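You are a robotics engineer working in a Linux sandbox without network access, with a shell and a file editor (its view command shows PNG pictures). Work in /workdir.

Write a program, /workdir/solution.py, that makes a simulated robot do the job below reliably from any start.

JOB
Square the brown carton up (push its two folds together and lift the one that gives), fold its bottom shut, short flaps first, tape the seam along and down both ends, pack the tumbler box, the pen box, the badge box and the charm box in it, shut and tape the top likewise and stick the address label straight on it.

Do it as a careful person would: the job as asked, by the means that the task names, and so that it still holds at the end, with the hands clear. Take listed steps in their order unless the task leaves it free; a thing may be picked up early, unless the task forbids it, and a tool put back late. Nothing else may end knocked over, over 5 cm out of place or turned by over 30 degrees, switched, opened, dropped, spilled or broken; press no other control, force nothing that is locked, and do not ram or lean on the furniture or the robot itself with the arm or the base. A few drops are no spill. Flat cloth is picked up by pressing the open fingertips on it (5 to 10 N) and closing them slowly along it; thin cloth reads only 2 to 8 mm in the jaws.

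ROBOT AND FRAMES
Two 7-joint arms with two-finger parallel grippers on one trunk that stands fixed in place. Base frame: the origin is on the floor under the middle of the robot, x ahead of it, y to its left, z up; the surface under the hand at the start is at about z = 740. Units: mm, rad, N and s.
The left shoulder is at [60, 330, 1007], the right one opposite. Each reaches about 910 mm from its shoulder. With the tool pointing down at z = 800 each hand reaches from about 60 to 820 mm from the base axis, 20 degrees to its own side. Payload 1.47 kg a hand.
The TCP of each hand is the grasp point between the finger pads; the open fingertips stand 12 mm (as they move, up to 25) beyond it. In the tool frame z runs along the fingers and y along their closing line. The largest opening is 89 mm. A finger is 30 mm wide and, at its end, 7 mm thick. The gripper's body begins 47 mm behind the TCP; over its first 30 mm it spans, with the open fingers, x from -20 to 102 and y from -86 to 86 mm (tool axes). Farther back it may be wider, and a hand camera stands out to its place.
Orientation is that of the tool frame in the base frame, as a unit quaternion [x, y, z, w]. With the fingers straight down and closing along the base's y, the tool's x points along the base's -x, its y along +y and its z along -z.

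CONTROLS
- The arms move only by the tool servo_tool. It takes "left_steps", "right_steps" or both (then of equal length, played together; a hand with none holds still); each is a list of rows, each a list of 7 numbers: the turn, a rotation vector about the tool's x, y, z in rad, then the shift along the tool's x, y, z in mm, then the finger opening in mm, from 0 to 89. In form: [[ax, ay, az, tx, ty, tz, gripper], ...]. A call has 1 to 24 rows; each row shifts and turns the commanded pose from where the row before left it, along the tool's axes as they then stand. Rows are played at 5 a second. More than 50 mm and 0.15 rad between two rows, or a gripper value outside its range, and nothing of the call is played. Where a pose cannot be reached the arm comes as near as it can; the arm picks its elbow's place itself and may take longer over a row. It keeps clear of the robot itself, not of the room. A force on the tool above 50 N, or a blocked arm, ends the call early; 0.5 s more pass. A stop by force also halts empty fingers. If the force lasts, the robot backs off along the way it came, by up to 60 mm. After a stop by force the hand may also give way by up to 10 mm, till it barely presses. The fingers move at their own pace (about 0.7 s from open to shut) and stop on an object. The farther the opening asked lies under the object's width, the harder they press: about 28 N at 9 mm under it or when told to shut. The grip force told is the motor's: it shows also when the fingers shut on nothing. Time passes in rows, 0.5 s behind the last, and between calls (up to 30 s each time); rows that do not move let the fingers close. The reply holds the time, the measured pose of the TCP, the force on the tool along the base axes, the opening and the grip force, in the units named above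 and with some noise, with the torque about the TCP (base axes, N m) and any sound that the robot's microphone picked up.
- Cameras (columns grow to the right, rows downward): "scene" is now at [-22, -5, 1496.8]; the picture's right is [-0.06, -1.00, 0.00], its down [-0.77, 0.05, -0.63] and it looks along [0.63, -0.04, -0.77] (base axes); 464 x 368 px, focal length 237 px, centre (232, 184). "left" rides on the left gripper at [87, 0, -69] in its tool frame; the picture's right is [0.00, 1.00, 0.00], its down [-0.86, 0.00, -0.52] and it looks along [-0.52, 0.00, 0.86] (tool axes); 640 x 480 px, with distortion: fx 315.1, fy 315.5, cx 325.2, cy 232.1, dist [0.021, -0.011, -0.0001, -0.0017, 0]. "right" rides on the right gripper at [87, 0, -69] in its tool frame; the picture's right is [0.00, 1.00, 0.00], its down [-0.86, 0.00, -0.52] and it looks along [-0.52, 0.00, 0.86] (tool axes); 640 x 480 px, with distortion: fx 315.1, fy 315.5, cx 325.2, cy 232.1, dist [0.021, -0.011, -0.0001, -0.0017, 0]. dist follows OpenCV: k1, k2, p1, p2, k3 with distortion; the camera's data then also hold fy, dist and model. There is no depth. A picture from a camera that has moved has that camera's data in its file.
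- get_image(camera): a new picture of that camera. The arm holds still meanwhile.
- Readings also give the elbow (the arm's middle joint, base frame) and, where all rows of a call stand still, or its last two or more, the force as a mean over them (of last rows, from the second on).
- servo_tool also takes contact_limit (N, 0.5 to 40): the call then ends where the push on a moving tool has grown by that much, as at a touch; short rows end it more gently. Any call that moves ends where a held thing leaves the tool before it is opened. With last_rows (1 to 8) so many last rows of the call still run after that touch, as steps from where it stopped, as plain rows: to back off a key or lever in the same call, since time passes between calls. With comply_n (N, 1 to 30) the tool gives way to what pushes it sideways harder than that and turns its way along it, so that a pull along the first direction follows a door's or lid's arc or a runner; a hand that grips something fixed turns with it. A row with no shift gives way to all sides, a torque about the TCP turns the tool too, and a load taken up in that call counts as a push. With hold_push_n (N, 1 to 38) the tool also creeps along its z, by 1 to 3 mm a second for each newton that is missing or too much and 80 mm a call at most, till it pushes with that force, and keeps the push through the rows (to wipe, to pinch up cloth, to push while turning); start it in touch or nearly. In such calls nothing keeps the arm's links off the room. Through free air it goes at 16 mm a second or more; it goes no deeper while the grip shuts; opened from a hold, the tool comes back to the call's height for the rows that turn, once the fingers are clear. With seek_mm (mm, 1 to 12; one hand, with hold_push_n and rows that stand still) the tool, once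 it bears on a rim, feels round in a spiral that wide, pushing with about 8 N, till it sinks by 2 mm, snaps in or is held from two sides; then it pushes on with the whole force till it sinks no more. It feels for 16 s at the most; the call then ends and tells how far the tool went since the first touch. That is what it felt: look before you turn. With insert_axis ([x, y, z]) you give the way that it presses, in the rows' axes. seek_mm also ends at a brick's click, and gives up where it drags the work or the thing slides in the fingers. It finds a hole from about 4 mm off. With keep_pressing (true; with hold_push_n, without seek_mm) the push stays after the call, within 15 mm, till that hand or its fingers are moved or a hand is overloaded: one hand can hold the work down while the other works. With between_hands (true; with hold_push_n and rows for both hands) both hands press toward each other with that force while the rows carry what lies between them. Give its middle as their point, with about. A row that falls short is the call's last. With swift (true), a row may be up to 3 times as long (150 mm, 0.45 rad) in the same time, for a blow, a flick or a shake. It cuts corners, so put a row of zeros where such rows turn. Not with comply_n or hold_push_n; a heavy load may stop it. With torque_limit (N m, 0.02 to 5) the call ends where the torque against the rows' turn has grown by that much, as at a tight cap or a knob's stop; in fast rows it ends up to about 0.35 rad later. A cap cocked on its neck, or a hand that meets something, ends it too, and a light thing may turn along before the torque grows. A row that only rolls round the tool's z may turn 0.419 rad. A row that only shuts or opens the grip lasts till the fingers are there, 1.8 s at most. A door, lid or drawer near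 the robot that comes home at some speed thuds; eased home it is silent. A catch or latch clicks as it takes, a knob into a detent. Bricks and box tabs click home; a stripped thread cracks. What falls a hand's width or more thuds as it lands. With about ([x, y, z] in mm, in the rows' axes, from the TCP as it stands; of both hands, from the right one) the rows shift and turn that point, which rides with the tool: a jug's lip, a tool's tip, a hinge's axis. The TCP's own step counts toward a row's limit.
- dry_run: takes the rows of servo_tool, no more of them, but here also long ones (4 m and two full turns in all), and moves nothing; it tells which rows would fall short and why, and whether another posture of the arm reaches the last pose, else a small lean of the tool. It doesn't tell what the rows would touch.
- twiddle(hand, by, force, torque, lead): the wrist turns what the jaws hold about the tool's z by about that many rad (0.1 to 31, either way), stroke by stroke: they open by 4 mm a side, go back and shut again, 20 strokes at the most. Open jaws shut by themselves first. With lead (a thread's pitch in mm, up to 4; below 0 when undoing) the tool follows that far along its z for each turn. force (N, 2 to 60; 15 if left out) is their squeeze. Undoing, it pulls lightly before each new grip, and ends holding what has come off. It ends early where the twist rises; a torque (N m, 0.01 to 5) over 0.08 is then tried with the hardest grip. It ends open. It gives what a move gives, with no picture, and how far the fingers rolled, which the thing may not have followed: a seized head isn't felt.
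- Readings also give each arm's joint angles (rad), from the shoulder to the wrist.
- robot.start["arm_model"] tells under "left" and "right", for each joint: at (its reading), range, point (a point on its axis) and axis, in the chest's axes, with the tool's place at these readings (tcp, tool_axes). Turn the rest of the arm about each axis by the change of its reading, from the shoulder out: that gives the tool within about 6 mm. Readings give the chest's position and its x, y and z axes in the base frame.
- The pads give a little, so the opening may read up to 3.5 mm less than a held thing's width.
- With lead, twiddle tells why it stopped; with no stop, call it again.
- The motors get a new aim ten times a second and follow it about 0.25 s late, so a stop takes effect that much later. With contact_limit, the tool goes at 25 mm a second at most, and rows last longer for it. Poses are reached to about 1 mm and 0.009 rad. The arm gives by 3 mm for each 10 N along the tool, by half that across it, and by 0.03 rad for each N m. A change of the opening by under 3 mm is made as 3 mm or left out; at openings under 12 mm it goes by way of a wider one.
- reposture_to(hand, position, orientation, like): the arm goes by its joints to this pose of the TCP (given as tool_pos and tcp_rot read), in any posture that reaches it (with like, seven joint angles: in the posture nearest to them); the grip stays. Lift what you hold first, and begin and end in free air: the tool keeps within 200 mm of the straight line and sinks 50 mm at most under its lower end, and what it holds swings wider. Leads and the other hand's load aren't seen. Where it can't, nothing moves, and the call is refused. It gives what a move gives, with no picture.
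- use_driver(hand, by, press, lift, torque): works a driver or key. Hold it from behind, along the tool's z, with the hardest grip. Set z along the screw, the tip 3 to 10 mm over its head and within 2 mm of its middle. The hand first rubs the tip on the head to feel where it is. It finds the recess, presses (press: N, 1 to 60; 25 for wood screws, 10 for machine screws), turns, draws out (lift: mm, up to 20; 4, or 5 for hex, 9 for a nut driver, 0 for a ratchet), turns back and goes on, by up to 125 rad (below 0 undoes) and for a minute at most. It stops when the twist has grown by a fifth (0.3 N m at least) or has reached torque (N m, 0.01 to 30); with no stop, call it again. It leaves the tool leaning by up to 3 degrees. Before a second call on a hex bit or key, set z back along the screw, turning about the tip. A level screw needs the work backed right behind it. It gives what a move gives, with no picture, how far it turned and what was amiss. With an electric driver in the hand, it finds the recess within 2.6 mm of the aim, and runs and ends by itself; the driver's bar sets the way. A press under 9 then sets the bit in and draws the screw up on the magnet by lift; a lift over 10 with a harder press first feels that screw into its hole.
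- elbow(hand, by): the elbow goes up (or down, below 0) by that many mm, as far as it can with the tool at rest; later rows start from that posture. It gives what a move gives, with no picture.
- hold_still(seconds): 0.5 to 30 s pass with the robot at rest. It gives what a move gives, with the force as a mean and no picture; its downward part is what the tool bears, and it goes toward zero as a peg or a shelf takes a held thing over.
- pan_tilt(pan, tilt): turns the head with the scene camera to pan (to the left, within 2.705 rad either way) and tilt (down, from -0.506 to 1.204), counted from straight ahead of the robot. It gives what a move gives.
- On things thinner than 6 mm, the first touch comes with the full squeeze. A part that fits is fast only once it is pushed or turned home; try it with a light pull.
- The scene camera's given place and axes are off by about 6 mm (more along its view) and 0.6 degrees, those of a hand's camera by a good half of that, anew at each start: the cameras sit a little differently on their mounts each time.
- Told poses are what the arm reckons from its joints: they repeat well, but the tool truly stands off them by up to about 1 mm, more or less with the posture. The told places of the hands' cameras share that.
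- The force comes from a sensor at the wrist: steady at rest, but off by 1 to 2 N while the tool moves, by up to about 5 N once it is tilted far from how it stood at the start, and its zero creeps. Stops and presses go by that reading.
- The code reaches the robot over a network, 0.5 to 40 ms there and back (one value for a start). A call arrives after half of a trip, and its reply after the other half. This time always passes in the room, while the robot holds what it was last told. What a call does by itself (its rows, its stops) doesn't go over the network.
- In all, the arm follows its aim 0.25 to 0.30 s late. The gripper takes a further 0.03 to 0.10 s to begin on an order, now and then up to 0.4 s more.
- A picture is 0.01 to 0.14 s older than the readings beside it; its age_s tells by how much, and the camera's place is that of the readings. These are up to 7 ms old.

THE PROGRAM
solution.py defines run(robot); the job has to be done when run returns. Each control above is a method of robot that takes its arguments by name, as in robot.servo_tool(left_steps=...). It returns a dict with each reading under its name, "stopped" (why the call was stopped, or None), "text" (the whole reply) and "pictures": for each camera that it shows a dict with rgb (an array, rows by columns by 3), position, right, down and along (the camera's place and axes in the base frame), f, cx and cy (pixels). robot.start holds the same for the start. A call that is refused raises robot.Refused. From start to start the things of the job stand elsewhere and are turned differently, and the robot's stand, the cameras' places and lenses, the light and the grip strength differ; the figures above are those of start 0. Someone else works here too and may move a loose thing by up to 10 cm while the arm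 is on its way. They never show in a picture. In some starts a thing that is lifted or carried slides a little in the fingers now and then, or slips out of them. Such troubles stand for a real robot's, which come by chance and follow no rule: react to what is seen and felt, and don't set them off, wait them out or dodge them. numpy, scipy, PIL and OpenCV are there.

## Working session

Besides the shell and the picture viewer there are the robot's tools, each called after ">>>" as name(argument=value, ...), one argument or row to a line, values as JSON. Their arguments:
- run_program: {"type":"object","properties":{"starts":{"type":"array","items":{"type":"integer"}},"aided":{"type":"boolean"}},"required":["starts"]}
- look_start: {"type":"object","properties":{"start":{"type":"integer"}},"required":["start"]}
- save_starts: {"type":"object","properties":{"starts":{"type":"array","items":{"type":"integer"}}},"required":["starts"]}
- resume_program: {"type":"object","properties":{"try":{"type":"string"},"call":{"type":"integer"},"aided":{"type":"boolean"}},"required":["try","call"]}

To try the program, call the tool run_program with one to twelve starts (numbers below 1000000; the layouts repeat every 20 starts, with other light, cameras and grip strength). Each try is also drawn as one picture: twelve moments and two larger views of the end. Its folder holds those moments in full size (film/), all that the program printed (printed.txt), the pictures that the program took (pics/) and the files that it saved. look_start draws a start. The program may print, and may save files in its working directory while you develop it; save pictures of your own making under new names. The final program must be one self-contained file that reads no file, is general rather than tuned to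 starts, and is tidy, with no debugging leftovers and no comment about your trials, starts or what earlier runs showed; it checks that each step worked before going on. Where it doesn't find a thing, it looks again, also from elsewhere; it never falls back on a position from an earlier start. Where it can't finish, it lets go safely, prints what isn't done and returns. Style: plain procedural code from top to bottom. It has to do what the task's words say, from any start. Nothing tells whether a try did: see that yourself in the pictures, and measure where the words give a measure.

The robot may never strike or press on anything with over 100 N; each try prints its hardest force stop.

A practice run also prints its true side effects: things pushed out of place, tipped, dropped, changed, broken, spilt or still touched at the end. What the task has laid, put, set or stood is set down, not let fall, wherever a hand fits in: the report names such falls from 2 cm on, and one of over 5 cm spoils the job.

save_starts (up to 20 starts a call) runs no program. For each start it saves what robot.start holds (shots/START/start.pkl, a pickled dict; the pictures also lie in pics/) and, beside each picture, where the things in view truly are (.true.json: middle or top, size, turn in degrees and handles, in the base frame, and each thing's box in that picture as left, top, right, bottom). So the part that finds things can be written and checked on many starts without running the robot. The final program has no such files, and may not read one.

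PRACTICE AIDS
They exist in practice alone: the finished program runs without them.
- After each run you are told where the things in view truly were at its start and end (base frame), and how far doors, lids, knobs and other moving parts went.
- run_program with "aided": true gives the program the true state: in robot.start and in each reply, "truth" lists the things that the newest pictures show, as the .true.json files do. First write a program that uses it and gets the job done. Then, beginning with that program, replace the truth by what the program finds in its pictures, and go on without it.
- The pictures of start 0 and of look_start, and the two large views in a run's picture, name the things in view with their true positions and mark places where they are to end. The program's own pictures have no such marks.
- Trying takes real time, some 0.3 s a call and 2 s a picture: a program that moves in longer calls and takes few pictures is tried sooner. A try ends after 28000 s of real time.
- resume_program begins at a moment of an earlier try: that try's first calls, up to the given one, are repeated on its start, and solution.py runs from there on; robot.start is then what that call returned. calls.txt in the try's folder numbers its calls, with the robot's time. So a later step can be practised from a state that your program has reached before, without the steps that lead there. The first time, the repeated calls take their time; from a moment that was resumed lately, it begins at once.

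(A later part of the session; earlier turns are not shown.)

>>> run_program(
  starts=[113,114,115,116,117,118,119,102,103,105,106,109],
  aided=true,
)

```text
start 113: the program ran to its end; ended at 813 s after 398 calls; force stops 0; side effects: none; picture: runs/050_start113/film.png
truly, at the start (base frame, mm): tumbler box middle [532.0, 9.0, 768.0], turned -126.0 degrees; brown carton inside top [318.0, -230.0, 828.0], turned -73.0 degrees; pen box middle [588.0, -178.0, 752.0], turned -82.0 degrees; badge box middle [543.0, 208.0, 755.0], turned 110.0 degrees; charm box middle [317.0, 68.0, 752.0], turned -20.0 degrees; address label middle [670.0, 49.0, 830.0], turned -90.0 degrees; label block middle [670.0, 49.0, 785.0], turned -90.0 degrees; brown carton back wall middle [411.0, -379.0, 752.0], turned to 178.0 degrees (shut 90.0, open 0.0); brown carton back top flap middle [500.0, -352.0, 752.0], turned to 0.0 degrees (shut 90.0, open 0.0); brown carton back bottom flap middle [321.0, -407.0, 752.0], turned to 0.0 degrees (shut 90.0, open 0.0); brown carton front top flap middle [450.0, -189.0, 742.0], turned to 0.0 degrees (shut 90.0, open 0.0); brown carton left wall middle [350.0, -183.0, 749.0], turned to 2.0 degrees (shut 90.0, open 0.0); brown carton left top flap middle [436.0, -157.0, 749.0], turned to 0.0 degrees (shut 90.0, open 0.0); brown carton front bottom flap middle [271.0, -245.0, 742.0], turned to 0.0 degrees (shut 90.0, open 0.0); brown carton left bottom flap middle [264.0, -210.0, 749.0], turned to 0.0 degrees (shut 90.0, open 0.0); leaflet middle [779.0, -262.0, 873.0], turned -88.0 degrees
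truly, at the end (base frame, mm): brown carton middle [600.0, -151.0, 792.0], turned -69.0 degrees; address label middle [670.0, 49.0, 830.0], turned -90.0 degrees; blue tape gun middle [423.0, -628.0, 767.0], turned 19.0 degrees; brown carton right top flap middle [547.0, -256.0, 841.0], turned to 87.7 degrees (shut 90.0, open 0.0); brown carton back top flap middle [470.0, -202.0, 869.0], turned to 52.5 degrees (shut 90.0, open 0.0); brown carton back wall middle [438.0, -214.0, 792.0], turned to 90.3 degrees (shut 90.0, open 0.0)
truly, parts that move: brown carton back wall turns from 90 (shut) to 0 (open) degrees: 178 at the start, 49 to 178 on the way, 90.3 at the end; brown carton back top flap turns from 90 (shut) to 0 (open) degrees: 0 at the start, 0 to 90.3 on the way, 52.5 at the end; brown carton back bottom flap turns from 90 (shut) to 0 (open) degrees: 0 at the start, 0 to 90.3 on the way, 90 at the end; brown carton front top flap turns from 90 (shut) to 0 (open) degrees: 0 at the start, 0 to 90.3 on the way, 52.4 at the end; brown carton left wall turns from 90 (shut) to 0 (open) degrees: 2 at the start, 2 to 131 on the way, 89.7 at the end; brown carton left top flap turns from 90 (shut) to 0 (open) degrees: 0 at the start, 0 to 104.5 on the way, 87.6 at the end; brown carton front bottom flap turns from 90 (shut) to 0 (open) degrees: 0 at the start, 0 to 90.3 on the way, 90 at the end; brown carton left bottom flap turns from 90 (shut) to 0 (open) degrees: 0 at the start, 0 to 104.8 on the way, 89.7 at the end
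The tape gun is not back in its place: the gun was not found.
Stopped: the gun was not found. Not done: taping the top, sticking the label on.

start 114: the program ran to its end; ended at 1137 s after 569 calls; force stops 0; side effects: none; picture: runs/050_start114/film.png
truly, at the start (base frame, mm): brown carton middle [606.0, -194.0, 742.0], turned -78.0 degrees; tumbler box middle [556.0, 203.0, 768.0], turned -163.0 degrees; brown carton inside top [562.0, -203.0, 828.0], turned -78.0 degrees; pen box middle [615.0, 22.0, 752.0], turned -1.0 degrees; badge box middle [474.0, 50.0, 755.0], turned 110.0 degrees; charm box middle [748.0, 191.0, 752.0], turned -9.0 degrees; address label middle [800.0, 75.0, 830.0], turned -90.0 degrees; brown carton left bottom flap middle [510.0, -178.0, 749.0], turned to 0.0 degrees (shut 90.0, open 0.0); brown carton front bottom flap middle [514.0, -214.0, 742.0], turned to 0.0 degrees (shut 90.0, open 0.0); brown carton left wall middle [599.0, -160.0, 749.0], turned to 2.0 degrees (shut 90.0, open 0.0); brown carton back bottom flap middle [549.0, -380.0, 752.0], turned to 0.0 degrees (shut 90.0, open 0.0); brown carton left top flap middle [687.0, -141.0, 749.0], turned to 0.0 degrees (shut 90.0, open 0.0); brown carton front top flap middle [698.0, -175.0, 742.0], turned to 0.0 degrees (shut 90.0, open 0.0); brown carton back wall middle [641.0, -361.0, 752.0], turned to 178.0 degrees (shut 90.0, open 0.0); label block middle [800.0, 75.0, 785.0], turned -90.0 degrees; brown carton back top flap middle [733.0, -341.0, 752.0], turned to 0.0 degrees (shut 90.0, open 0.0)
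truly, at the end (base frame, mm): brown carton middle [596.0, -192.0, 792.0], turned -61.0 degrees; address label middle [558.0, -206.0, 845.0], turned -150.0 degrees; brown carton back wall middle [445.0, -279.0, 792.0], turned to 90.7 degrees (shut 90.0, open 0.0); brown carton back top flap middle [483.0, -258.0, 843.0], turned to 90.2 degrees (shut 90.0, open 0.0); blue tape gun middle [635.0, -595.0, 769.0], turned 10.0 degrees
truly, parts that move: brown carton left bottom flap turns from 90 (shut) to 0 (open) degrees: 0 at the start, 0 to 107.2 on the way, 89.7 at the end; brown carton front bottom flap turns from 90 (shut) to 0 (open) degrees: 0 at the start, -0.1 to 90.3 on the way, 90 at the end; brown carton left wall turns from 90 (shut) to 0 (open) degrees: 2 at the start, 2 to 131.3 on the way, 89.3 at the end; brown carton back bottom flap turns from 90 (shut) to 0 (open) degrees: 0 at the start, 0 to 90.3 on the way, 90 at the end; brown carton left top flap turns from 90 (shut) to 0 (open) degrees: 0 at the start, 0 to 103.6 on the way, 90 at the end; brown carton front top flap turns from 90 (shut) to 0 (open) degrees: 0 at the start, -0.2 to 90.3 on the way, 90.2 at the end; brown carton back wall turns from 90 (shut) to 0 (open) degrees: 178 at the start, 48.7 to 178 on the way, 90.7 at the end; brown carton back top flap turns from 90 (shut) to 0 (open) degrees: 0 at the start, 0 to 90.3 on the way, 90.2 at the end
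Stopped: the label could not be taken. Not done: sticking the label on.

start 115: the program ran to its end; ended at 983 s after 467 calls; force stops 0; side effects: none; picture: runs/050_start115/film.png
truly, at the start (base frame, mm): brown carton middle [440.0, -110.0, 742.0], turned -90.0 degrees; tumbler box middle [503.0, 305.0, 768.0], turned 122.0 degrees; brown carton inside top [395.0, -110.0, 828.0], turned -90.0 degrees; pen box middle [465.0, 72.0, 752.0], turned -1.0 degrees; badge box middle [363.0, 142.0, 755.0], turned 26.0 degrees; charm box middle [518.0, 150.0, 752.0], turned 2.0 degrees; address label middle [650.0, 125.0, 830.0], turned -90.0 degrees; brown carton left bottom flap middle [350.0, -75.0, 749.0], turned to 0.0 degrees (shut 90.0, open 0.0); brown carton front bottom flap middle [346.0, -110.0, 742.0], turned to 0.0 degrees (shut 90.0, open 0.0); brown carton left wall middle [440.0, -75.0, 749.0], turned to 2.0 degrees (shut 90.0, open 0.0); label block middle [650.0, 125.0, 785.0], turned -90.0 degrees; brown carton back bottom flap middle [346.0, -280.0, 752.0], turned to 0.0 degrees (shut 90.0, open 0.0); brown carton back wall middle [440.0, -280.0, 752.0], turned to 178.0 degrees (shut 90.0, open 0.0); brown carton left top flap middle [530.0, -75.0, 749.0], turned to 0.0 degrees (shut 90.0, open 0.0); brown carton front top flap middle [534.0, -110.0, 742.0], turned to 0.0 degrees (shut 90.0, open 0.0); brown carton back top flap middle [534.0, -280.0, 752.0], turned to 0.0 degrees (shut 90.0, open 0.0)
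truly, at the end (base frame, mm): brown carton middle [545.0, -212.0, 792.0], turned -60.0 degrees; address label middle [504.0, -225.0, 845.0], turned -151.0 degrees; blue tape gun middle [487.0, -545.0, 769.0], turned 10.0 degrees; brown carton back top flap middle [431.0, -277.0, 843.0], turned to 90.2 degrees (shut 90.0, open 0.0); brown carton back wall middle [394.0, -298.0, 792.0], turned to 90.3 degrees (shut 90.0, open 0.0); brown carton front top flap middle [507.0, -233.0, 843.0], turned to 90.2 degrees (shut 90.0, open 0.0); brown carton left top flap middle [431.0, -187.0, 839.0], turned to 89.9 degrees (shut 90.0, open 0.0)
truly, parts that move: brown carton left bottom flap turns from 90 (shut) to 0 (open) degrees: 0 at the start, 0 to 106.8 on the way, 89.7 at the end; brown carton front bottom flap turns from 90 (shut) to 0 (open) degrees: 0 at the start, 0 to 90.3 on the way, 90 at the end; brown carton left wall turns from 90 (shut) to 0 (open) degrees: 2 at the start, 2 to 131.2 on the way, 89.7 at the end; brown carton back bottom flap turns from 90 (shut) to 0 (open) degrees: 0 at the start, 0 to 90.3 on the way, 90 at the end; brown carton back wall turns from 90 (shut) to 0 (open) degrees: 178 at the start, 48.8 to 178 on the way, 90.3 at the end; brown carton left top flap turns from 90 (shut) to 0 (open) degrees: 0 at the start, 0 to 106.2 on the way, 89.9 at the end; brown carton front top flap turns from 90 (shut) to 0 (open) degrees: 0 at the start, -0.2 to 90.3 on the way, 90.2 at the end; brown carton back top flap turns from 90 (shut) to 0 (open) degrees: 0 at the start, -0.1 to 90.3 on the way, 90.2 at the end
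Stopped: the label could not be taken. Not done: sticking the label on.

start 116: the program ran to its end; ended at 1059 s after 544 calls; force stops 0; side effects: none; picture: runs/050_start116/film.png
truly, at the start (base frame, mm): brown carton middle [531.0, -226.0, 742.0], turned -91.0 degrees; tumbler box middle [559.0, 215.0, 768.0], turned 29.0 degrees; brown carton inside top [486.0, -225.0, 828.0], turned -91.0 degrees; pen box middle [436.0, 18.0, 752.0], turned -93.0 degrees; badge box middle [570.0, -39.0, 755.0], turned 84.0 degrees; charm box middle [715.0, -77.0, 752.0], turned 153.0 degrees; address label middle [703.0, 60.0, 830.0], turned -94.0 degrees; brown carton front bottom flap middle [437.0, -223.0, 742.0], turned to 0.0 degrees (shut 90.0, open 0.0); brown carton back bottom flap middle [433.0, -393.0, 752.0], turned to 0.0 degrees (shut 90.0, open 0.0); brown carton left bottom flap middle [442.0, -188.0, 749.0], turned to 0.0 degrees (shut 90.0, open 0.0); label block middle [703.0, 60.0, 785.0], turned -94.0 degrees; brown carton back wall middle [527.0, -395.0, 752.0], turned to 178.0 degrees (shut 90.0, open 0.0); brown carton left wall middle [532.0, -190.0, 749.0], turned to 2.0 degrees (shut 90.0, open 0.0); brown carton left top flap middle [622.0, -193.0, 749.0], turned to 0.0 degrees (shut 90.0, open 0.0); brown carton front top flap middle [625.0, -228.0, 742.0], turned to 0.0 degrees (shut 90.0, open 0.0); brown carton back top flap middle [621.0, -398.0, 752.0], turned to 0.0 degrees (shut 90.0, open 0.0)
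truly, at the end (base frame, mm): brown carton middle [575.0, -196.0, 792.0], turned -62.0 degrees; address label middle [532.0, -212.0, 845.0], turned -152.0 degrees; blue tape gun middle [597.0, -606.0, 769.0], turned 21.0 degrees; brown carton back wall middle [422.0, -279.0, 792.0], turned to 90.3 degrees (shut 90.0, open 0.0); brown carton back top flap middle [460.0, -259.0, 843.0], turned to 90.1 degrees (shut 90.0, open 0.0)
truly, parts that move: brown carton front bottom flap turns from 90 (shut) to 0 (open) degrees: 0 at the start, 0 to 90.3 on the way, 90 at the end; brown carton back bottom flap turns from 90 (shut) to 0 (open) degrees: 0 at the start, 0 to 90.3 on the way, 90 at the end; brown carton left bottom flap turns from 90 (shut) to 0 (open) degrees: 0 at the start, 0 to 104.3 on the way, 89.7 at the end; brown carton back wall turns from 90 (shut) to 0 (open) degrees: 178 at the start, 49.2 to 178 on the way, 90.3 at the end; brown carton left wall turns from 90 (shut) to 0 (open) degrees: 2 at the start, 2 to 130.8 on the way, 89.7 at the end; brown carton left top flap turns from 90 (shut) to 0 (open) degrees: 0 at the start, 0 to 103.3 on the way, 89.9 at the end; brown carton front top flap turns from 90 (shut) to 0 (open) degrees: 0 at the start, -0.5 to 90.3 on the way, 90.2 at the end; brown carton back top flap turns from 90 (shut) to 0 (open) degrees: 0 at the start, 0 to 90.3 on the way, 90.1 at the end
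The carton is packed, taped and labelled.

start 117: the program ran to its end; ended at 1067 s after 533 calls; force stops 0; side effects: none; picture: runs/050_start117/film.png
truly, at the start (base frame, mm): brown carton middle [417.0, -217.0, 742.0], turned -69.0 degrees; tumbler box middle [385.0, 177.0, 768.0], turned 120.0 degrees; brown carton inside top [376.0, -233.0, 828.0], turned -69.0 degrees; pen box middle [550.0, 62.0, 752.0], turned -54.0 degrees; badge box middle [659.0, -174.0, 755.0], turned -19.0 degrees; charm box middle [745.0, 165.0, 752.0], turned -92.0 degrees; address label middle [700.0, 25.0, 830.0], turned -90.0 degrees; brown carton left bottom flap middle [321.0, -216.0, 749.0], turned to 0.0 degrees (shut 90.0, open 0.0); brown carton front bottom flap middle [330.0, -250.0, 742.0], turned to 0.0 degrees (shut 90.0, open 0.0); brown carton left wall middle [405.0, -184.0, 749.0], turned to 2.0 degrees (shut 90.0, open 0.0); brown carton back bottom flap middle [391.0, -409.0, 752.0], turned to 0.0 degrees (shut 90.0, open 0.0); brown carton back wall middle [478.0, -375.0, 752.0], turned to 178.0 degrees (shut 90.0, open 0.0); brown carton left top flap middle [489.0, -152.0, 749.0], turned to 0.0 degrees (shut 90.0, open 0.0); brown carton front top flap middle [505.0, -183.0, 742.0], turned to 0.0 degrees (shut 90.0, open 0.0); brown carton back top flap middle [566.0, -341.0, 752.0], turned to 0.0 degrees (shut 90.0, open 0.0); label block middle [700.0, 25.0, 785.0], turned -90.0 degrees
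truly, at the end (base frame, mm): brown carton middle [580.0, -192.0, 792.0], turned -59.0 degrees; address label middle [536.0, -208.0, 845.0], turned -148.0 degrees; blue tape gun middle [530.0, -670.0, 769.0], turned -13.0 degrees; brown carton back wall middle [431.0, -281.0, 792.0], turned to 90.2 degrees (shut 90.0, open 0.0); brown carton back top flap middle [468.0, -259.0, 843.0], turned to 90.1 degrees (shut 90.0, open 0.0)
truly, parts that move: brown carton left bottom flap turns from 90 (shut) to 0 (open) degrees: 0 at the start, 0 to 106.2 on the way, 89.7 at the end; brown carton front bottom flap turns from 90 (shut) to 0 (open) degrees: 0 at the start, 0 to 90.3 on the way, 90 at the end; brown carton left wall turns from 90 (shut) to 0 (open) degrees: 2 at the start, 2 to 130.9 on the way, 89.8 at the end; brown carton back bottom flap turns from 90 (shut) to 0 (open) degrees: 0 at the start, 0 to 90.3 on the way, 90 at the end; brown carton back wall turns from 90 (shut) to 0 (open) degrees: 178 at the start, 49.1 to 178 on the way, 90.2 at the end; brown carton left top flap turns from 90 (shut) to 0 (open) degrees: 0 at the start, 0 to 103.7 on the way, 89.9 at the end; brown carton front top flap turns from 90 (shut) to 0 (open) degrees: 0 at the start, -0.2 to 90.3 on the way, 90.2 at the end; brown carton back top flap turns from 90 (shut) to 0 (open) degrees: 0 at the start, -0.2 to 90.3 on the way, 90.1 at the end
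The carton is packed, taped and labelled.

start 118: the program ran to its end; ended at 737 s after 384 calls; force stops 0; side effects: none; picture: runs/050_start118/film.png
truly, at the start (base frame, mm): brown carton middle [601.0, -108.0, 742.0], turned -68.0 degrees; tumbler box middle [532.0, 254.0, 768.0], turned 177.0 degrees; brown carton inside top [560.0, -125.0, 828.0], turned -68.0 degrees; pen box middle [529.0, 57.0, 752.0], turned 1.0 degrees; badge box middle [779.0, 246.0, 755.0], turned -36.0 degrees; charm box middle [590.0, 148.0, 752.0], turned -179.0 degrees; address label middle [856.0, 118.0, 830.0], turned -93.0 degrees; brown carton left bottom flap middle [505.0, -109.0, 749.0], turned to 0.0 degrees (shut 90.0, open 0.0); brown carton front bottom flap middle [514.0, -143.0, 742.0], turned to 0.0 degrees (shut 90.0, open 0.0); brown carton back bottom flap middle [577.0, -301.0, 752.0], turned to 0.0 degrees (shut 90.0, open 0.0); brown carton left wall middle [588.0, -75.0, 749.0], turned to 2.0 degrees (shut 90.0, open 0.0); brown carton back wall middle [664.0, -266.0, 752.0], turned to 178.0 degrees (shut 90.0, open 0.0); brown carton left top flap middle [672.0, -42.0, 749.0], turned to 0.0 degrees (shut 90.0, open 0.0); brown carton front top flap middle [689.0, -73.0, 742.0], turned to 0.0 degrees (shut 90.0, open 0.0); brown carton back top flap middle [751.0, -231.0, 752.0], turned to 0.0 degrees (shut 90.0, open 0.0)
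truly, at the end (base frame, mm): brown carton middle [515.0, -180.0, 876.0], turned -44.0 degrees; tumbler box middle [532.0, 254.0, 768.0], turned 177.0 degrees; brown carton inside top [576.0, -118.0, 921.0], turned -44.0 degrees; pen box middle [592.0, 83.0, 752.0], turned 2.0 degrees; badge box middle [779.0, 246.0, 755.0], turned -36.0 degrees; charm box middle [590.0, 148.0, 752.0], turned -179.0 degrees; address label middle [856.0, 118.0, 830.0], turned -93.0 degrees
truly, parts that move: brown carton left bottom flap turns from 90 (shut) to 0 (open) degrees: 0 at the start, 0 to 103.4 on the way, 89.1 at the end; brown carton front bottom flap turns from 90 (shut) to 0 (open) degrees: 0 at the start, 0 to 90.3 on the way, 78 at the end; brown carton back bottom flap turns from 90 (shut) to 0 (open) degrees: 0 at the start, 0 to 90.3 on the way, 78.2 at the end; brown carton left wall turns from 90 (shut) to 0 (open) degrees: 2 at the start, 2 to 130.7 on the way, 89.8 at the end; brown carton back wall turns from 90 (shut) to 0 (open) degrees: 178 at the start, 49.3 to 178 on the way, 90.2 at the end; brown carton left top flap turns from 90 (shut) to 0 (open) degrees: 0 at the start, 0 to 2.2 on the way, 1.3 at the end; brown carton front top flap turns from 90 (shut) to 0 (open) degrees: 0 at the start, 0 to 1.5 on the way, 0.3 at the end; brown carton back top flap turns from 90 (shut) to 0 (open) degrees: 0 at the start, -6.1 to 3.3 on the way, 1.9 at the end
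A stroke of tape was broken off: a move was stopped: the right arm fell short.
A stroke of tape was broken off: a move was stopped: the right arm fell short.
Stopped: the tape does not run along the seam and down both ends. Not done: taping the bottom, turning the carton over, packing the boxes, folding the top, taping the top, sticking the label on.

start 119: the program ran to its end; ended at 263 s after 135 calls; force stops 0; side effects: none; picture: runs/050_start119/film.png
truly, at the start (base frame, mm): brown carton middle [555.0, -161.0, 742.0], turned -84.0 degrees; tumbler box middle [757.0, 235.0, 768.0], turned 64.0 degrees; brown carton inside top [510.0, -165.0, 828.0], turned -84.0 degrees; pen box middle [598.0, 71.0, 752.0], turned 101.0 degrees; badge box middle [464.0, 167.0, 755.0], turned -157.0 degrees; charm box middle [549.0, 285.0, 752.0], turned -144.0 degrees; address label middle [706.0, 63.0, 830.0], turned -107.0 degrees; brown carton back wall middle [573.0, -330.0, 752.0], turned to 178.0 degrees (shut 90.0, open 0.0); brown carton back top flap middle [666.0, -319.0, 752.0], turned to 0.0 degrees (shut 90.0, open 0.0); brown carton back bottom flap middle [480.0, -340.0, 752.0], turned to 0.0 degrees (shut 90.0, open 0.0); brown carton front top flap middle [648.0, -151.0, 742.0], turned to 0.0 degrees (shut 90.0, open 0.0); brown carton left wall middle [551.0, -126.0, 749.0], turned to 2.0 degrees (shut 90.0, open 0.0); brown carton left top flap middle [640.0, -116.0, 749.0], turned to 0.0 degrees (shut 90.0, open 0.0); brown carton front bottom flap middle [461.0, -171.0, 742.0], turned to 0.0 degrees (shut 90.0, open 0.0); brown carton left bottom flap middle [461.0, -135.0, 749.0], turned to 0.0 degrees (shut 90.0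, open 0.0); label block middle [706.0, 63.0, 785.0], turned -107.0 degrees
truly, at the end (base frame, mm): brown carton middle [530.0, -91.0, 742.0], turned -84.0 degrees; tumbler box middle [757.0, 235.0, 768.0], turned 64.0 degrees; brown carton inside top [486.0, -95.0, 828.0], turned -84.0 degrees; pen box middle [524.0, 89.0, 752.0], turned -1.0 degrees; badge box middle [464.0, 167.0, 755.0], turned -157.0 degrees; charm box middle [549.0, 285.0, 752.0], turned -144.0 degrees; address label middle [709.0, 79.0, 830.0], turned -117.0 degrees; brown carton back bottom flap middle [454.0, -269.0, 751.0], turned to 0.3 degrees (shut 90.0, open 0.0)
truly, parts that move: brown carton back wall turns from 90 (shut) to 0 (open) degrees: 178 at the start, 178 to 178 on the way, 178 at the end; brown carton back top flap turns from 90 (shut) to 0 (open) degrees: 0 at the start, 0 to 0.5 on the way, 0.4 at the end; brown carton back bottom flap turns from 90 (shut) to 0 (open) degrees: 0 at the start, 0 to 0.3 on the way, 0.3 at the end; brown carton front top flap turns from 90 (shut) to 0 (open) degrees: 0 at the start, 0 to 1 on the way, 0.6 at the end; brown carton left wall turns from 90 (shut) to 0 (open) degrees: 2 at the start, 2 to 2 on the way, 2 at the end; brown carton left top flap turns from 90 (shut) to 0 (open) degrees: 0 at the start, -0.7 to 0 on the way, -0.6 at the end; brown carton front bottom flap turns from 90 (shut) to 0 (open) degrees: 0 at the start, -0.1 to 0.2 on the way, 0.1 at the end; brown carton left bottom flap turns from 90 (shut) to 0 (open) degrees: 0 at the start, 0 to 0.4 on the way, 0.1 at the end
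Stopped: the carton did not open. Not done: squaring the carton up, standing it on its top flaps, folding the bottom, taping the bottom, turning the carton over, packing the boxes, folding the top, taping the top, sticking the label on.

start 102: the program ran to its end; ended at 1104 s after 573 calls; force stops 0; side effects: none; picture: runs/050_start102/film.png
truly, at the start (base frame, mm): brown carton middle [377.0, -146.0, 742.0], turned -80.0 degrees; tumbler box middle [634.0, 247.0, 768.0], turned 172.0 degrees; brown carton inside top [334.0, -154.0, 828.0], turned -80.0 degrees; pen box middle [684.0, 108.0, 752.0], turned 92.0 degrees; badge box middle [381.0, 69.0, 755.0], turned -114.0 degrees; charm box middle [569.0, -4.0, 752.0], turned -94.0 degrees; address label middle [569.0, 124.0, 830.0], turned -101.0 degrees; label block middle [569.0, 124.0, 785.0], turned -101.0 degrees; brown carton back wall middle [407.0, -313.0, 752.0], turned to 178.0 degrees (shut 90.0, open 0.0); brown carton left wall middle [371.0, -112.0, 749.0], turned to 2.0 degrees (shut 90.0, open 0.0); brown carton back top flap middle [499.0, -297.0, 752.0], turned to 0.0 degrees (shut 90.0, open 0.0); brown carton front top flap middle [470.0, -130.0, 742.0], turned to 0.0 degrees (shut 90.0, open 0.0); brown carton left top flap middle [460.0, -96.0, 749.0], turned to 0.0 degrees (shut 90.0, open 0.0); brown carton back bottom flap middle [314.0, -330.0, 752.0], turned to 0.0 degrees (shut 90.0, open 0.0); brown carton front bottom flap middle [285.0, -162.0, 742.0], turned to 0.0 degrees (shut 90.0, open 0.0); brown carton left bottom flap middle [283.0, -127.0, 749.0], turned to 0.0 degrees (shut 90.0, open 0.0)
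truly, at the end (base frame, mm): brown carton middle [553.0, -195.0, 792.0], turned -59.0 degrees; address label middle [511.0, -208.0, 845.0], turned -149.0 degrees; blue tape gun middle [548.0, -529.0, 769.0], turned -4.0 degrees; brown carton back wall middle [405.0, -285.0, 792.0], turned to 90.4 degrees (shut 90.0, open 0.0); brown carton back top flap middle [442.0, -263.0, 843.0], turned to 90.1 degrees (shut 90.0, open 0.0); brown carton front top flap middle [516.0, -217.0, 843.0], turned to 90.2 degrees (shut 90.0, open 0.0)
truly, parts that move: brown carton back wall turns from 90 (shut) to 0 (open) degrees: 178 at the start, 49.6 to 178 on the way, 90.4 at the end; brown carton left wall turns from 90 (shut) to 0 (open) degrees: 2 at the start, 2 to 130.4 on the way, 89.6 at the end; brown carton back top flap turns from 90 (shut) to 0 (open) degrees: 0 at the start, -0.2 to 90.3 on the way, 90.1 at the end; brown carton front top flap turns from 90 (shut) to 0 (open) degrees: 0 at the start, 0 to 90.3 on the way, 90.2 at the end; brown carton left top flap turns from 90 (shut) to 0 (open) degrees: 0 at the start, 0 to 106.7 on the way, 89.9 at the end; brown carton back bottom flap turns from 90 (shut) to 0 (open) degrees: 0 at the start, 0 to 90.3 on the way, 90 at the end; brown carton front bottom flap turns from 90 (shut) to 0 (open) degrees: 0 at the start, 0 to 90.3 on the way, 90 at the end; brown carton left bottom flap turns from 90 (shut) to 0 (open) degrees: 0 at the start, 0 to 109.4 on the way, 89.7 at the end
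The carton is packed, taped and labelled.

start 103: the program ran to its end; ended at 1279 s after 627 calls; force stops 0; side effects: none; picture: runs/050_start103/film.png
truly, at the start (base frame, mm): brown carton middle [521.0, -339.0, 742.0], turned -9.0 degrees; tumbler box middle [607.0, 192.0, 768.0], turned 175.0 degrees; brown carton inside top [514.0, -383.0, 828.0], turned -9.0 degrees; pen box middle [525.0, -37.0, 752.0], turned -20.0 degrees; badge box middle [538.0, 88.0, 755.0], turned 104.0 degrees; charm box middle [678.0, -153.0, 752.0], turned -145.0 degrees; address label middle [705.0, 17.0, 830.0], turned -108.0 degrees; brown carton left wall middle [486.0, -334.0, 749.0], turned to 2.0 degrees (shut 90.0, open 0.0); brown carton left top flap middle [500.0, -245.0, 749.0], turned to 0.0 degrees (shut 90.0, open 0.0); label block middle [705.0, 17.0, 785.0], turned -108.0 degrees; brown carton left bottom flap middle [472.0, -423.0, 749.0], turned to 0.0 degrees (shut 90.0, open 0.0); brown carton front top flap middle [536.0, -247.0, 742.0], turned to 0.0 degrees (shut 90.0, open 0.0); brown carton front bottom flap middle [506.0, -432.0, 742.0], turned to 0.0 degrees (shut 90.0, open 0.0); brown carton back wall middle [689.0, -366.0, 752.0], turned to 178.0 degrees (shut 90.0, open 0.0); brown carton back top flap middle [703.0, -273.0, 752.0], turned to 0.0 degrees (shut 90.0, open 0.0); brown carton back bottom flap middle [674.0, -459.0, 752.0], turned to 0.0 degrees (shut 90.0, open 0.0)
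truly, at the end (base frame, mm): brown carton middle [579.0, -195.0, 792.0], turned -61.0 degrees; address label middle [538.0, -212.0, 845.0], turned -150.0 degrees; brown carton back wall middle [427.0, -280.0, 792.0], turned to 90.3 degrees (shut 90.0, open 0.0); brown carton back top flap middle [465.0, -259.0, 843.0], turned to 90.1 degrees (shut 90.0, open 0.0)
truly, parts that move: brown carton left wall turns from 90 (shut) to 0 (open) degrees: 2 at the start, 2 to 131 on the way, 89.7 at the end; brown carton left top flap turns from 90 (shut) to 0 (open) degrees: 0 at the start, 0 to 104.7 on the way, 89.9 at the end; brown carton left bottom flap turns from 90 (shut) to 0 (open) degrees: 0 at the start, 0 to 106.1 on the way, 89.7 at the end; brown carton front top flap turns from 90 (shut) to 0 (open) degrees: 0 at the start, -0.2 to 90.3 on the way, 90.2 at the end; brown carton front bottom flap turns from 90 (shut) to 0 (open) degrees: 0 at the start, 0 to 90.3 on the way, 90 at the end; brown carton back wall turns from 90 (shut) to 0 (open) degrees: 178 at the start, 49 to 178 on the way, 90.3 at the end; brown carton back top flap turns from 90 (shut) to 0 (open) degrees: 0 at the start, 0 to 90.3 on the way, 90.1 at the end; brown carton back bottom flap turns from 90 (shut) to 0 (open) degrees: 0 at the start, 0 to 90.3 on the way, 90 at the end
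The carton is packed, taped and labelled.

start 105: the program ran to its end; ended at 754 s after 315 calls; force stops 0; side effects: none; picture: runs/050_start105/film.png
truly, at the start (base frame, mm): brown carton middle [455.0, -76.0, 742.0], turned -118.0 degrees; tumbler box middle [501.0, 340.0, 768.0], turned -20.0 degrees; brown carton inside top [416.0, -55.0, 828.0], turned -118.0 degrees; pen box middle [405.0, 222.0, 752.0], turned 21.0 degrees; badge box middle [619.0, 63.0, 755.0], turned 91.0 degrees; charm box middle [675.0, 208.0, 752.0], turned -177.0 degrees; address label middle [571.0, 189.0, 830.0], turned -78.0 degrees; brown carton back wall middle [374.0, -226.0, 752.0], turned to 178.0 degrees (shut 90.0, open 0.0); brown carton back top flap middle [457.0, -271.0, 752.0], turned to 0.0 degrees (shut 90.0, open 0.0); brown carton left wall middle [471.0, -46.0, 749.0], turned to 2.0 degrees (shut 90.0, open 0.0); brown carton front top flap middle [537.0, -121.0, 742.0], turned to 0.0 degrees (shut 90.0, open 0.0); brown carton left top flap middle [551.0, -88.0, 749.0], turned to 0.0 degrees (shut 90.0, open 0.0); brown carton back bottom flap middle [291.0, -181.0, 752.0], turned to 0.0 degrees (shut 90.0, open 0.0); brown carton front bottom flap middle [372.0, -32.0, 742.0], turned to 0.0 degrees (shut 90.0, open 0.0); brown carton left bottom flap middle [392.0, -3.0, 749.0], turned to 0.0 degrees (shut 90.0, open 0.0); label block middle [571.0, 189.0, 785.0], turned -78.0 degrees
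truly, at the end (base frame, mm): brown carton middle [512.0, -233.0, 876.0], turned -24.0 degrees; tumbler box middle [501.0, 340.0, 768.0], turned -20.0 degrees; brown carton inside top [547.0, -153.0, 921.0], turned -24.0 degrees; pen box middle [405.0, 222.0, 752.0], turned 21.0 degrees; badge box middle [619.0, 63.0, 755.0], turned 91.0 degrees; address label middle [571.0, 189.0, 830.0], turned -78.0 degrees; blue tape gun middle [482.0, -441.0, 769.0], turned 35.0 degrees; label block middle [571.0, 189.0, 785.0], turned -78.0 degrees; brown carton front bottom flap middle [529.0, -193.0, 927.0], turned to 90.2 degrees (shut 90.0, open 0.0)
truly, parts that move: brown carton back wall turns from 90 (shut) to 0 (open) degrees: 178 at the start, 48.9 to 178 on the way, 90.2 at the end; brown carton back top flap turns from 90 (shut) to 0 (open) degrees: 0 at the start, 0 to 3.3 on the way, 1.2 at the end; brown carton left wall turns from 90 (shut) to 0 (open) degrees: 2 at the start, 2 to 131.1 on the way, 89.8 at the end; brown carton front top flap turns from 90 (shut) to 0 (open) degrees: 0 at the start, -0.9 to 1.1 on the way, -0.9 at the end; brown carton left top flap turns from 90 (shut) to 0 (open) degrees: 0 at the start, 0 to 0 on the way, -0 at the end; brown carton back bottom flap turns from 90 (shut) to 0 (open) degrees: 0 at the start, 0 to 90.3 on the way, 90.2 at the end; brown carton front bottom flap turns from 90 (shut) to 0 (open) degrees: 0 at the start, 0 to 90.3 on the way, 90.2 at the end; brown carton left bottom flap turns from 90 (shut) to 0 (open) degrees: 0 at the start, 0 to 104.6 on the way, 90 at the end
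A step is tried again: a move was stopped: the right arm fell short.
A step is tried again: a move was stopped: the right arm fell short.
Stopped: a move was stopped: the right arm fell short. Not done: turning the carton over, packing the boxes, folding the top, taping the top, sticking the label on.

start 106: the program ran to its end; ended at 650 s after 326 calls; force stops 1, the hardest at 50 N; side effects: none; picture: runs/050_start106/film.png
truly, at the start (base frame, mm): brown carton middle [601.0, -47.0, 742.0], turned -101.0 degrees; tumbler box middle [744.0, 351.0, 768.0], turned 173.0 degrees; brown carton inside top [558.0, -39.0, 828.0], turned -101.0 degrees; pen box middle [644.0, 120.0, 752.0], turned -2.0 degrees; badge box middle [557.0, 224.0, 755.0], turned 156.0 degrees; charm box middle [797.0, 14.0, 752.0], turned -64.0 degrees; address label middle [732.0, 224.0, 830.0], turned -92.0 degrees; brown carton back bottom flap middle [477.0, -196.0, 752.0], turned to 0.0 degrees (shut 90.0, open 0.0); brown carton front bottom flap middle [509.0, -29.0, 742.0], turned to 0.0 degrees (shut 90.0, open 0.0); brown carton left bottom flap middle [520.0, 4.0, 749.0], turned to 0.0 degrees (shut 90.0, open 0.0); brown carton right bottom flap middle [475.0, -231.0, 745.0], turned to -0.0 degrees (shut 90.0, open 0.0); brown carton back wall middle [570.0, -214.0, 752.0], turned to 178.0 degrees (shut 90.0, open 0.0); brown carton left wall middle [608.0, -13.0, 749.0], turned to 2.0 degrees (shut 90.0, open 0.0); brown carton back top flap middle [662.0, -232.0, 752.0], turned to 0.0 degrees (shut 90.0, open 0.0); brown carton front top flap middle [694.0, -65.0, 742.0], turned to 0.0 degrees (shut 90.0, open 0.0); brown carton left top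 flap middle [696.0, -29.0, 749.0], turned to 0.0 degrees (shut 90.0, open 0.0)
truly, at the end (base frame, mm): brown carton middle [474.0, -293.0, 876.0], turned -56.0 degrees; tumbler box middle [744.0, 351.0, 768.0], turned 173.0 degrees; brown carton inside top [546.0, -245.0, 921.0], turned -56.0 degrees; pen box middle [452.0, 209.0, 752.0], turned 90.0 degrees; badge box middle [557.0, 224.0, 755.0], turned 156.0 degrees; charm box middle [797.0, 14.0, 752.0], turned -64.0 degrees; address label middle [732.0, 224.0, 830.0], turned -92.0 degrees; brown carton front bottom flap middle [510.0, -269.0, 927.0], turned to 90.2 degrees (shut 90.0, open 0.0); brown carton front top flap middle [474.0, -293.0, 783.0], turned to 0.3 degrees (shut 90.0, open 0.0); blue tape gun middle [632.0, -515.0, 769.0], turned -10.0 degrees; brown carton left bottom flap middle [502.0, -180.0, 923.0], turned to 89.9 degrees (shut 90.0, open 0.0); brown carton back bottom flap middle [583.0, -221.0, 927.0], turned to 90.2 degrees (shut 90.0, open 0.0)
truly, parts that move: brown carton back bottom flap turns from 90 (shut) to 0 (open) degrees: 0 at the start, 0 to 90.3 on the way, 90.2 at the end; brown carton front bottom flap turns from 90 (shut) to 0 (open) degrees: 0 at the start, 0 to 90.3 on the way, 90.2 at the end; brown carton left bottom flap turns from 90 (shut) to 0 (open) degrees: 0 at the start, 0 to 106.5 on the way, 89.9 at the end; brown carton right bottom flap turns from 90 (shut) to 0 (open) degrees: -0 at the start, -0 to 106.5 on the way, 89.9 at the end; brown carton back wall turns from 90 (shut) to 0 (open) degrees: 178 at the start, 49 to 178 on the way, 90.4 at the end; brown carton left wall turns from 90 (shut) to 0 (open) degrees: 2 at the start, 2 to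 131 on the way, 89.6 at the end; brown carton back top flap turns from 90 (shut) to 0 (open) degrees: 0 at the start, -0.1 to 2.1 on the way, 1 at the end; brown carton front top flap turns from 90 (shut) to 0 (open) degrees: 0 at the start, -0.2 to 0.9 on the way, 0.3 at the end
A stroke of tape was broken off: a move was stopped: the right arm fell short.
A stroke of tape was broken off: a move was stopped: the right arm fell short.
Stopped: the tape does not run along the seam and down both ends. Not done: taping the bottom, turning the carton over, packing the boxes, folding the top, taping the top, sticking the label on.

start 109: the program ran to its end; ended at 862 s after 416 calls; force stops 0; side effects: none; picture: runs/050_start109/film.png
truly, at the start (base frame, mm): brown carton middle [486.0, -248.0, 742.0], turned -76.0 degrees; tumbler box middle [494.0, 191.0, 768.0], turned -116.0 degrees; brown carton inside top [443.0, -260.0, 828.0], turned -76.0 degrees; pen box middle [476.0, -6.0, 752.0], turned -110.0 degrees; badge box middle [366.0, 119.0, 755.0], turned 61.0 degrees; charm box middle [777.0, 31.0, 752.0], turned -15.0 degrees; address label middle [643.0, 30.0, 830.0], turned -97.0 degrees; brown carton front bottom flap middle [395.0, -272.0, 742.0], turned to 0.0 degrees (shut 90.0, open 0.0); brown carton left bottom flap middle [390.0, -237.0, 749.0], turned to 0.0 degrees (shut 90.0, open 0.0); brown carton left wall middle [477.0, -214.0, 749.0], turned to 2.0 degrees (shut 90.0, open 0.0); brown carton back bottom flap middle [437.0, -436.0, 752.0], turned to 0.0 degrees (shut 90.0, open 0.0); brown carton back wall middle [528.0, -413.0, 752.0], turned to 178.0 degrees (shut 90.0, open 0.0); brown carton left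 top flap middle [564.0, -192.0, 749.0], turned to 0.0 degrees (shut 90.0, open 0.0); brown carton front top flap middle [577.0, -225.0, 742.0], turned to 0.0 degrees (shut 90.0, open 0.0); brown carton back top flap middle [619.0, -390.0, 752.0], turned to 0.0 degrees (shut 90.0, open 0.0); label block middle [643.0, 30.0, 785.0], turned -97.0 degrees
truly, at the end (base frame, mm): brown carton middle [343.0, -155.0, 876.0], turned -103.0 degrees; tumbler box middle [494.0, 191.0, 768.0], turned -116.0 degrees; brown carton inside top [428.0, -174.0, 921.0], turned -103.0 degrees; pen box middle [472.0, 28.0, 752.0], turned -150.0 degrees; badge box middle [366.0, 119.0, 755.0], turned 61.0 degrees; charm box middle [777.0, 31.0, 752.0], turned -15.0 degrees; address label middle [643.0, 30.0, 830.0], turned -97.0 degrees; brown carton right bottom flap middle [410.0, -251.0, 923.0], turned to 90.0 degrees (shut 90.0, open 0.0); blue tape gun middle [555.0, -658.0, 769.0], turned -5.0 degrees; brown carton front bottom flap middle [385.0, -164.0, 927.0], turned to 90.2 degrees (shut 90.0, open 0.0); brown carton back bottom flap middle [470.0, -184.0, 927.0], turned to 90.2 degrees (shut 90.0, open 0.0)
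truly, parts that move: brown carton front bottom flap turns from 90 (shut) to 0 (open) degrees: 0 at the start, 0 to 90.3 on the way, 90.2 at the end; brown carton left bottom flap turns from 90 (shut) to 0 (open) degrees: 0 at the start, 0 to 108.5 on the way, 90 at the end; brown carton left wall turns from 90 (shut) to 0 (open) degrees: 2 at the start, 2 to 130.7 on the way, 89.9 at the end; brown carton back bottom flap turns from 90 (shut) to 0 (open) degrees: 0 at the start, 0 to 90.3 on the way, 90.2 at the end; brown carton back wall turns from 90 (shut) to 0 (open) degrees: 178 at the start, 49.3 to 178 on the way, 90.1 at the end; brown carton left top flap turns from 90 (shut) to 0 (open) degrees: 0 at the start, 0 to 0.7 on the way, 0.7 at the end; brown carton front top flap turns from 90 (shut) to 0 (open) degrees: 0 at the start, -0.7 to 17.5 on the way, 6.5 at the end; brown carton back top flap turns from 90 (shut) to 0 (open) degrees: 0 at the start, -2.9 to 6 on the way, 1.3 at the end
A stroke of tape was broken off: a move was stopped: the right arm fell short.
A stroke of tape was broken off: a move was stopped: the right arm fell short.
Stopped: the tape does not run along the seam and down both ends. Not done: taping the bottom, turning the carton over, packing the boxes, folding the top, taping the top, sticking the label on.
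```

```bash
cd /workdir; for s in 118 106 109 105; do echo == $s; awk '/== bridge_flaps/{f=1} f' runs/050_start$s/log.txt | grep "SWING\|ELBOW\|STOP.*short\|STOP.*block\|STOP.*50\|SPOT.*carton\|RAISED\|-> is_taped\|-> tape_share\|thud" | cut -c1-150 | head -16; done
```

```text
== 118
310 SWING left [ 0.2 -1.1 -0.6  2.7 -0.5  1.1 -1.1] [ 0.7  0.1  0.1  1.9  0.2  0.6 -0.4] True
313 ELBOW left [ 120.  276. 1294.] [ 118.8  275.9 1294. ] [0.65, 0.1, 0.13, 1.92, 0.21, 0.63, -0.42]
330 SWING right [ 1.8 -0.3 -1.9  1.9 -0.4  0.8  0.2] [-0.7 -0.4  0.   2.5  0.9  0.6  1.8] True
348 SWING right [-0.6 -0.4 -0.   2.5  0.9  0.6  1.8] [ 1.5 -0.9 -1.5  1.5  0.2  1.3 -0.2] True
351 ELBOW right [  95.1 -541.2 1213.9] [ 155.8 -604.2 1071.9] [1.75, -1.44, -1.08, 1.77, -0.61, 1.1, 0.38]
440 back_off<lift_gun r [357 104 970] F[-0.3 -0.4 -4.1] w22.0 g28  STOP the right arm fell short
441 lift_gun<tape_seam r [356 104 970] F[-0.1 -0.4 -4.2] w22.0 g28  STOP the right arm fell short
448 SWING right [ 1.6 -1.1 -1.   2.1 -1.5  1.1  0.1] [ 0.2  0.2 -0.5  1.2  0.1  2.1  1.1] True
451 travel<lay_gun_down r [ 654 -538 1001] F[ 0.  -0.1  0.1] w0.0 g22  STOP the right arm fell short
465 back_off<tape_seam l [ 543  -59 1053] F[ 0.5 -0.3  0.7] w0.0  STOP the left arm fell short
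482 SWING right [-0.3 -0.8  0.   2.7  0.   0.9 -0. ] [-0.7 -0.4  0.   2.5  0.9  0.6  1.8] True
498 SWING right [-1.3 -0.6  1.5  2.8  2.7  0.2  1.3] [-0.7 -0.4  0.   2.5  0.9  0.6  1.8] True
519 SPOT v23 carton [ 569.9 -112.8] 135.4 form 0 UNCLEAR true [ 570. -113.  876.] 136.0 kbf=78 kw=90 fbf=78 ftf=1 lbf=89 ltf=1 lw=90 rbf=89 rw=90
521 SPOT v24 carton [ 569.1 -114.1] 135.4 form 0 clear true [ 570. -113.  876.] 136.0 kbf=78 kw=90 fbf=78 ftf=1 lbf=89 ltf=1 lw=90 rbf=89 rw=90
521    -> tape_share 0.3
521    -> is_taped False
== 106
285 SWING left [ 0.1 -1.1 -0.5  2.7 -0.4  1.1 -1.2] [ 0.7  0.2  0.2  1.7  0.1  0.7 -0.3] True
288 ELBOW left [ 149.   246.8 1279.1] [ 149.   246.8 1279.1] [0.68, 0.25, 0.16, 1.74, 0.13, 0.66, -0.33]
302 SWING right [ 0.  -0.2 -0.3  2.2 -0.1  0.7  0.1] [-0.7 -0.4  0.   2.5  0.9  0.6  1.8] True
320 SWING right [-0.7 -0.4  0.1  2.5  0.9  0.6  1.8] [ 1.6 -0.9 -1.6  1.3  0.2  1.4 -0.3] True
324 ELBOW right [  96.8 -529.2 1225. ] [ 145.  -605.9 1078.8] [1.71, -1.41, -1.1, 1.66, -0.53, 1.18, 0.28]
398 SWING right [ 1.4 -1.1 -1.   2.1 -1.4  1.  -0. ] [-0.7 -0.4  0.   2.5  0.9  0.6  1.8] True
427 SPOT v17 carton [ 540.6 -237.3] 124.4 form 0 clear true [ 542. -237.  876.] 124.0 kbf=90 ktf=0 kw=90 fbf=90 lbf=90 ltf=-0 lw=90 rbf=90 rw=90
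427    -> tape_share 1.0
432    -> tape_share 1.0
435    -> tape_share 0.4
435    -> is_taped False
443 SWING left [-1.1  1.2  1.7  2.4 -0.3  0.3 -1.1] [ 0.7  0.3  0.1  1.7  0.   0.7 -0.1] True
444 ELBOW left [ 154.1  237.9 1274. ] [ 154.1  237.9 1274. ] [0.72, 0.28, 0.14, 1.69, 0.04, 0.65, -0.15]
461 SWING right [-0.5 -0.1  0.2  2.1  0.   0.7 -0. ] [-0.7 -0.4  0.   2.5  0.9  0.6  1.8] True
480 SWING right [-0.7 -0.4  0.1  2.5  0.9  0.6  1.8] [ 1.9 -1.2 -1.3  0.9 -0.3  1.6 -0.1] True
483 ELBOW right [ 175.  -583.2 1114.1] [ 194.1 -587.  1076. ] [1.89, -1.42, -1.09, 1.43, -0.56, 1.33, 0.2]
== 109
305 SWING left [ 0.3 -1.2 -0.6  2.7 -0.6  1.2 -1. ] [ 0.7  0.2  0.1  1.8  0.1  0.6 -0.3] True
307 ELBOW left [ 131.   255.1 1286.1] [ 131.   255.1 1286.1] [0.75, 0.18, 0.13, 1.83, 0.13, 0.63, -0.29]
322 SWING right [ 0.3 -0.2 -0.9  2.1 -0.2  0.7  0.2] [-0.7 -0.4  0.   2.5  0.9  0.6  1.8] True
340 SWING right [-0.6 -0.4 -0.   2.5  0.9  0.6  1.8] [ 1.5 -0.9 -1.6  1.4  0.3  1.4 -0.3] True
344 ELBOW right [  63.1 -528.8 1228. ] [ 114.  -615.  1074.9] [1.6, -1.42, -1.07, 1.78, -0.5, 1.17, 0.29]
422 SWING right [ 1.3 -1.1 -0.9  2.2 -1.3  1.  -0. ] [-0.7 -0.4  0.   2.5  0.9  0.6  1.8] True
448 SPOT v20 carton [ 425.1 -169.9] 77.4 form 0 clear true [ 426.5 -172.   876. ] 78.0 kbf=52 ktf=1 kw=90 fbf=45 ftf=7 lbf=88 lw=90 rbf=87 rw=90
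450 SPOT v21 carton [ 425.4 -169.9] 77.1 form 0 clear true [ 426.5 -172.   876. ] 78.0 kbf=52 ktf=1 kw=90 fbf=45 ftf=7 lbf=88 lw=90 rbf=87 rw=90
450    -> tape_share 0.1
450    -> is_taped False
459 SWING left [-2.7  1.3  2.5  2.7 -0.7  1.3 -0.9] [ 0.4  0.1  0.2  1.5  0.5  1.3 -1.2] True
526 ELBOW left [ 130.   275.9 1290.8] [ 130.   275.9 1290.8] [0.62, 0.13, 0.05, 1.81, 0.55, 1.04, -1.37]
541 SWING right [-0.3 -0.1 -0.3  2.1 -0.   0.7  0. ] [-0.7 -0.4  0.   2.5  0.9  0.6  1.8] True
558 SWING right [-0.6 -0.4 -0.   2.5  0.9  0.6  1.8] [-0.1 -1.  -0.5  2.6  0.6  0.9 -0.2] True
561 ELBOW right [-192.  -304.1 1163.9] [-154.  -525.1 1074. ] [0.64, -1.49, -0.59, 2.74, -0.6, 0.68, 1.06]
609 roll<run_tape r [ 463    0 1111] F[1.3 1.  6.6] w22.0 g26  STOP the right arm fell short
== 105
305 SWING left [ 0.3 -1.2 -0.6  2.7 -0.6  1.2 -1. ] [ 0.7  0.   0.1  2.   0.2  0.6 -0.3] True
311 ELBOW left [  97.9  288.9 1298.8] [  97.9  288.9 1298.8] [0.67, 0.01, 0.16, 2.03, 0.18, 0.6, -0.34]
326 SWING right [ 0.2 -0.7 -0.4  2.6 -0.4  0.9  0.3] [-0.7 -0.4  0.   2.5  0.9  0.6  1.8] True
344 SWING right [-0.7 -0.4 -0.   2.5  0.9  0.6  1.8] [ 1.4 -1.  -1.4  1.6  0.1  1.2 -0.2] True
347 ELBOW right [  65.9 -555.  1201. ] [ 124.  -613.  1073.9] [1.63, -1.43, -1.06, 1.89, -0.53, 1.08, 0.36]
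418 back_off<lift_gun r [318 101 972] F[-0.1 -1.  -4.6] w22.1 g28  STOP the right arm fell short
418 lift_gun<tape_seam r [318 101 972] F[-0.3 -0.9 -4.4] w22.1 g28  STOP the right arm fell short
427 SWING right [ 1.4 -1.1 -0.9  2.2 -1.4  1.   0.1] [-0.7 -0.4  0.   2.5  0.9  0.6  1.8] True
454 SPOT v24 carton [ 546.4 -183.1] -34.1 form 0 UNCLEAR true [ 547.5 -182.5  876. ] 146.0 kbf=90 kw=90 fbf=90 ftf=0 lbf=90 ltf=-0 lw=90 rbf=90 rw=90
455 SPOT v25 carton [ 547.5 -183.5] 146.3 form 0 clear true [ 547.5 -182.5  876. ] 146.0 kbf=90 kw=90 fbf=90 ftf=0 lbf=90 ltf=-0 lw=90 rbf=90 rw=90
455    -> tape_share 1.0
459    -> tape_share 1.0
462    -> tape_share 1.0
462    -> is_taped True
490 change_posture<change_posture r [ 639 -301  930] F[ 0.1 -0.8  0.2] w45.2  STOP the right arm fell short
509 change_posture<change_posture r [ 638 -301  932] F[ 0.1 -0.6  0.5] w45.2  STOP the right arm fell short
```

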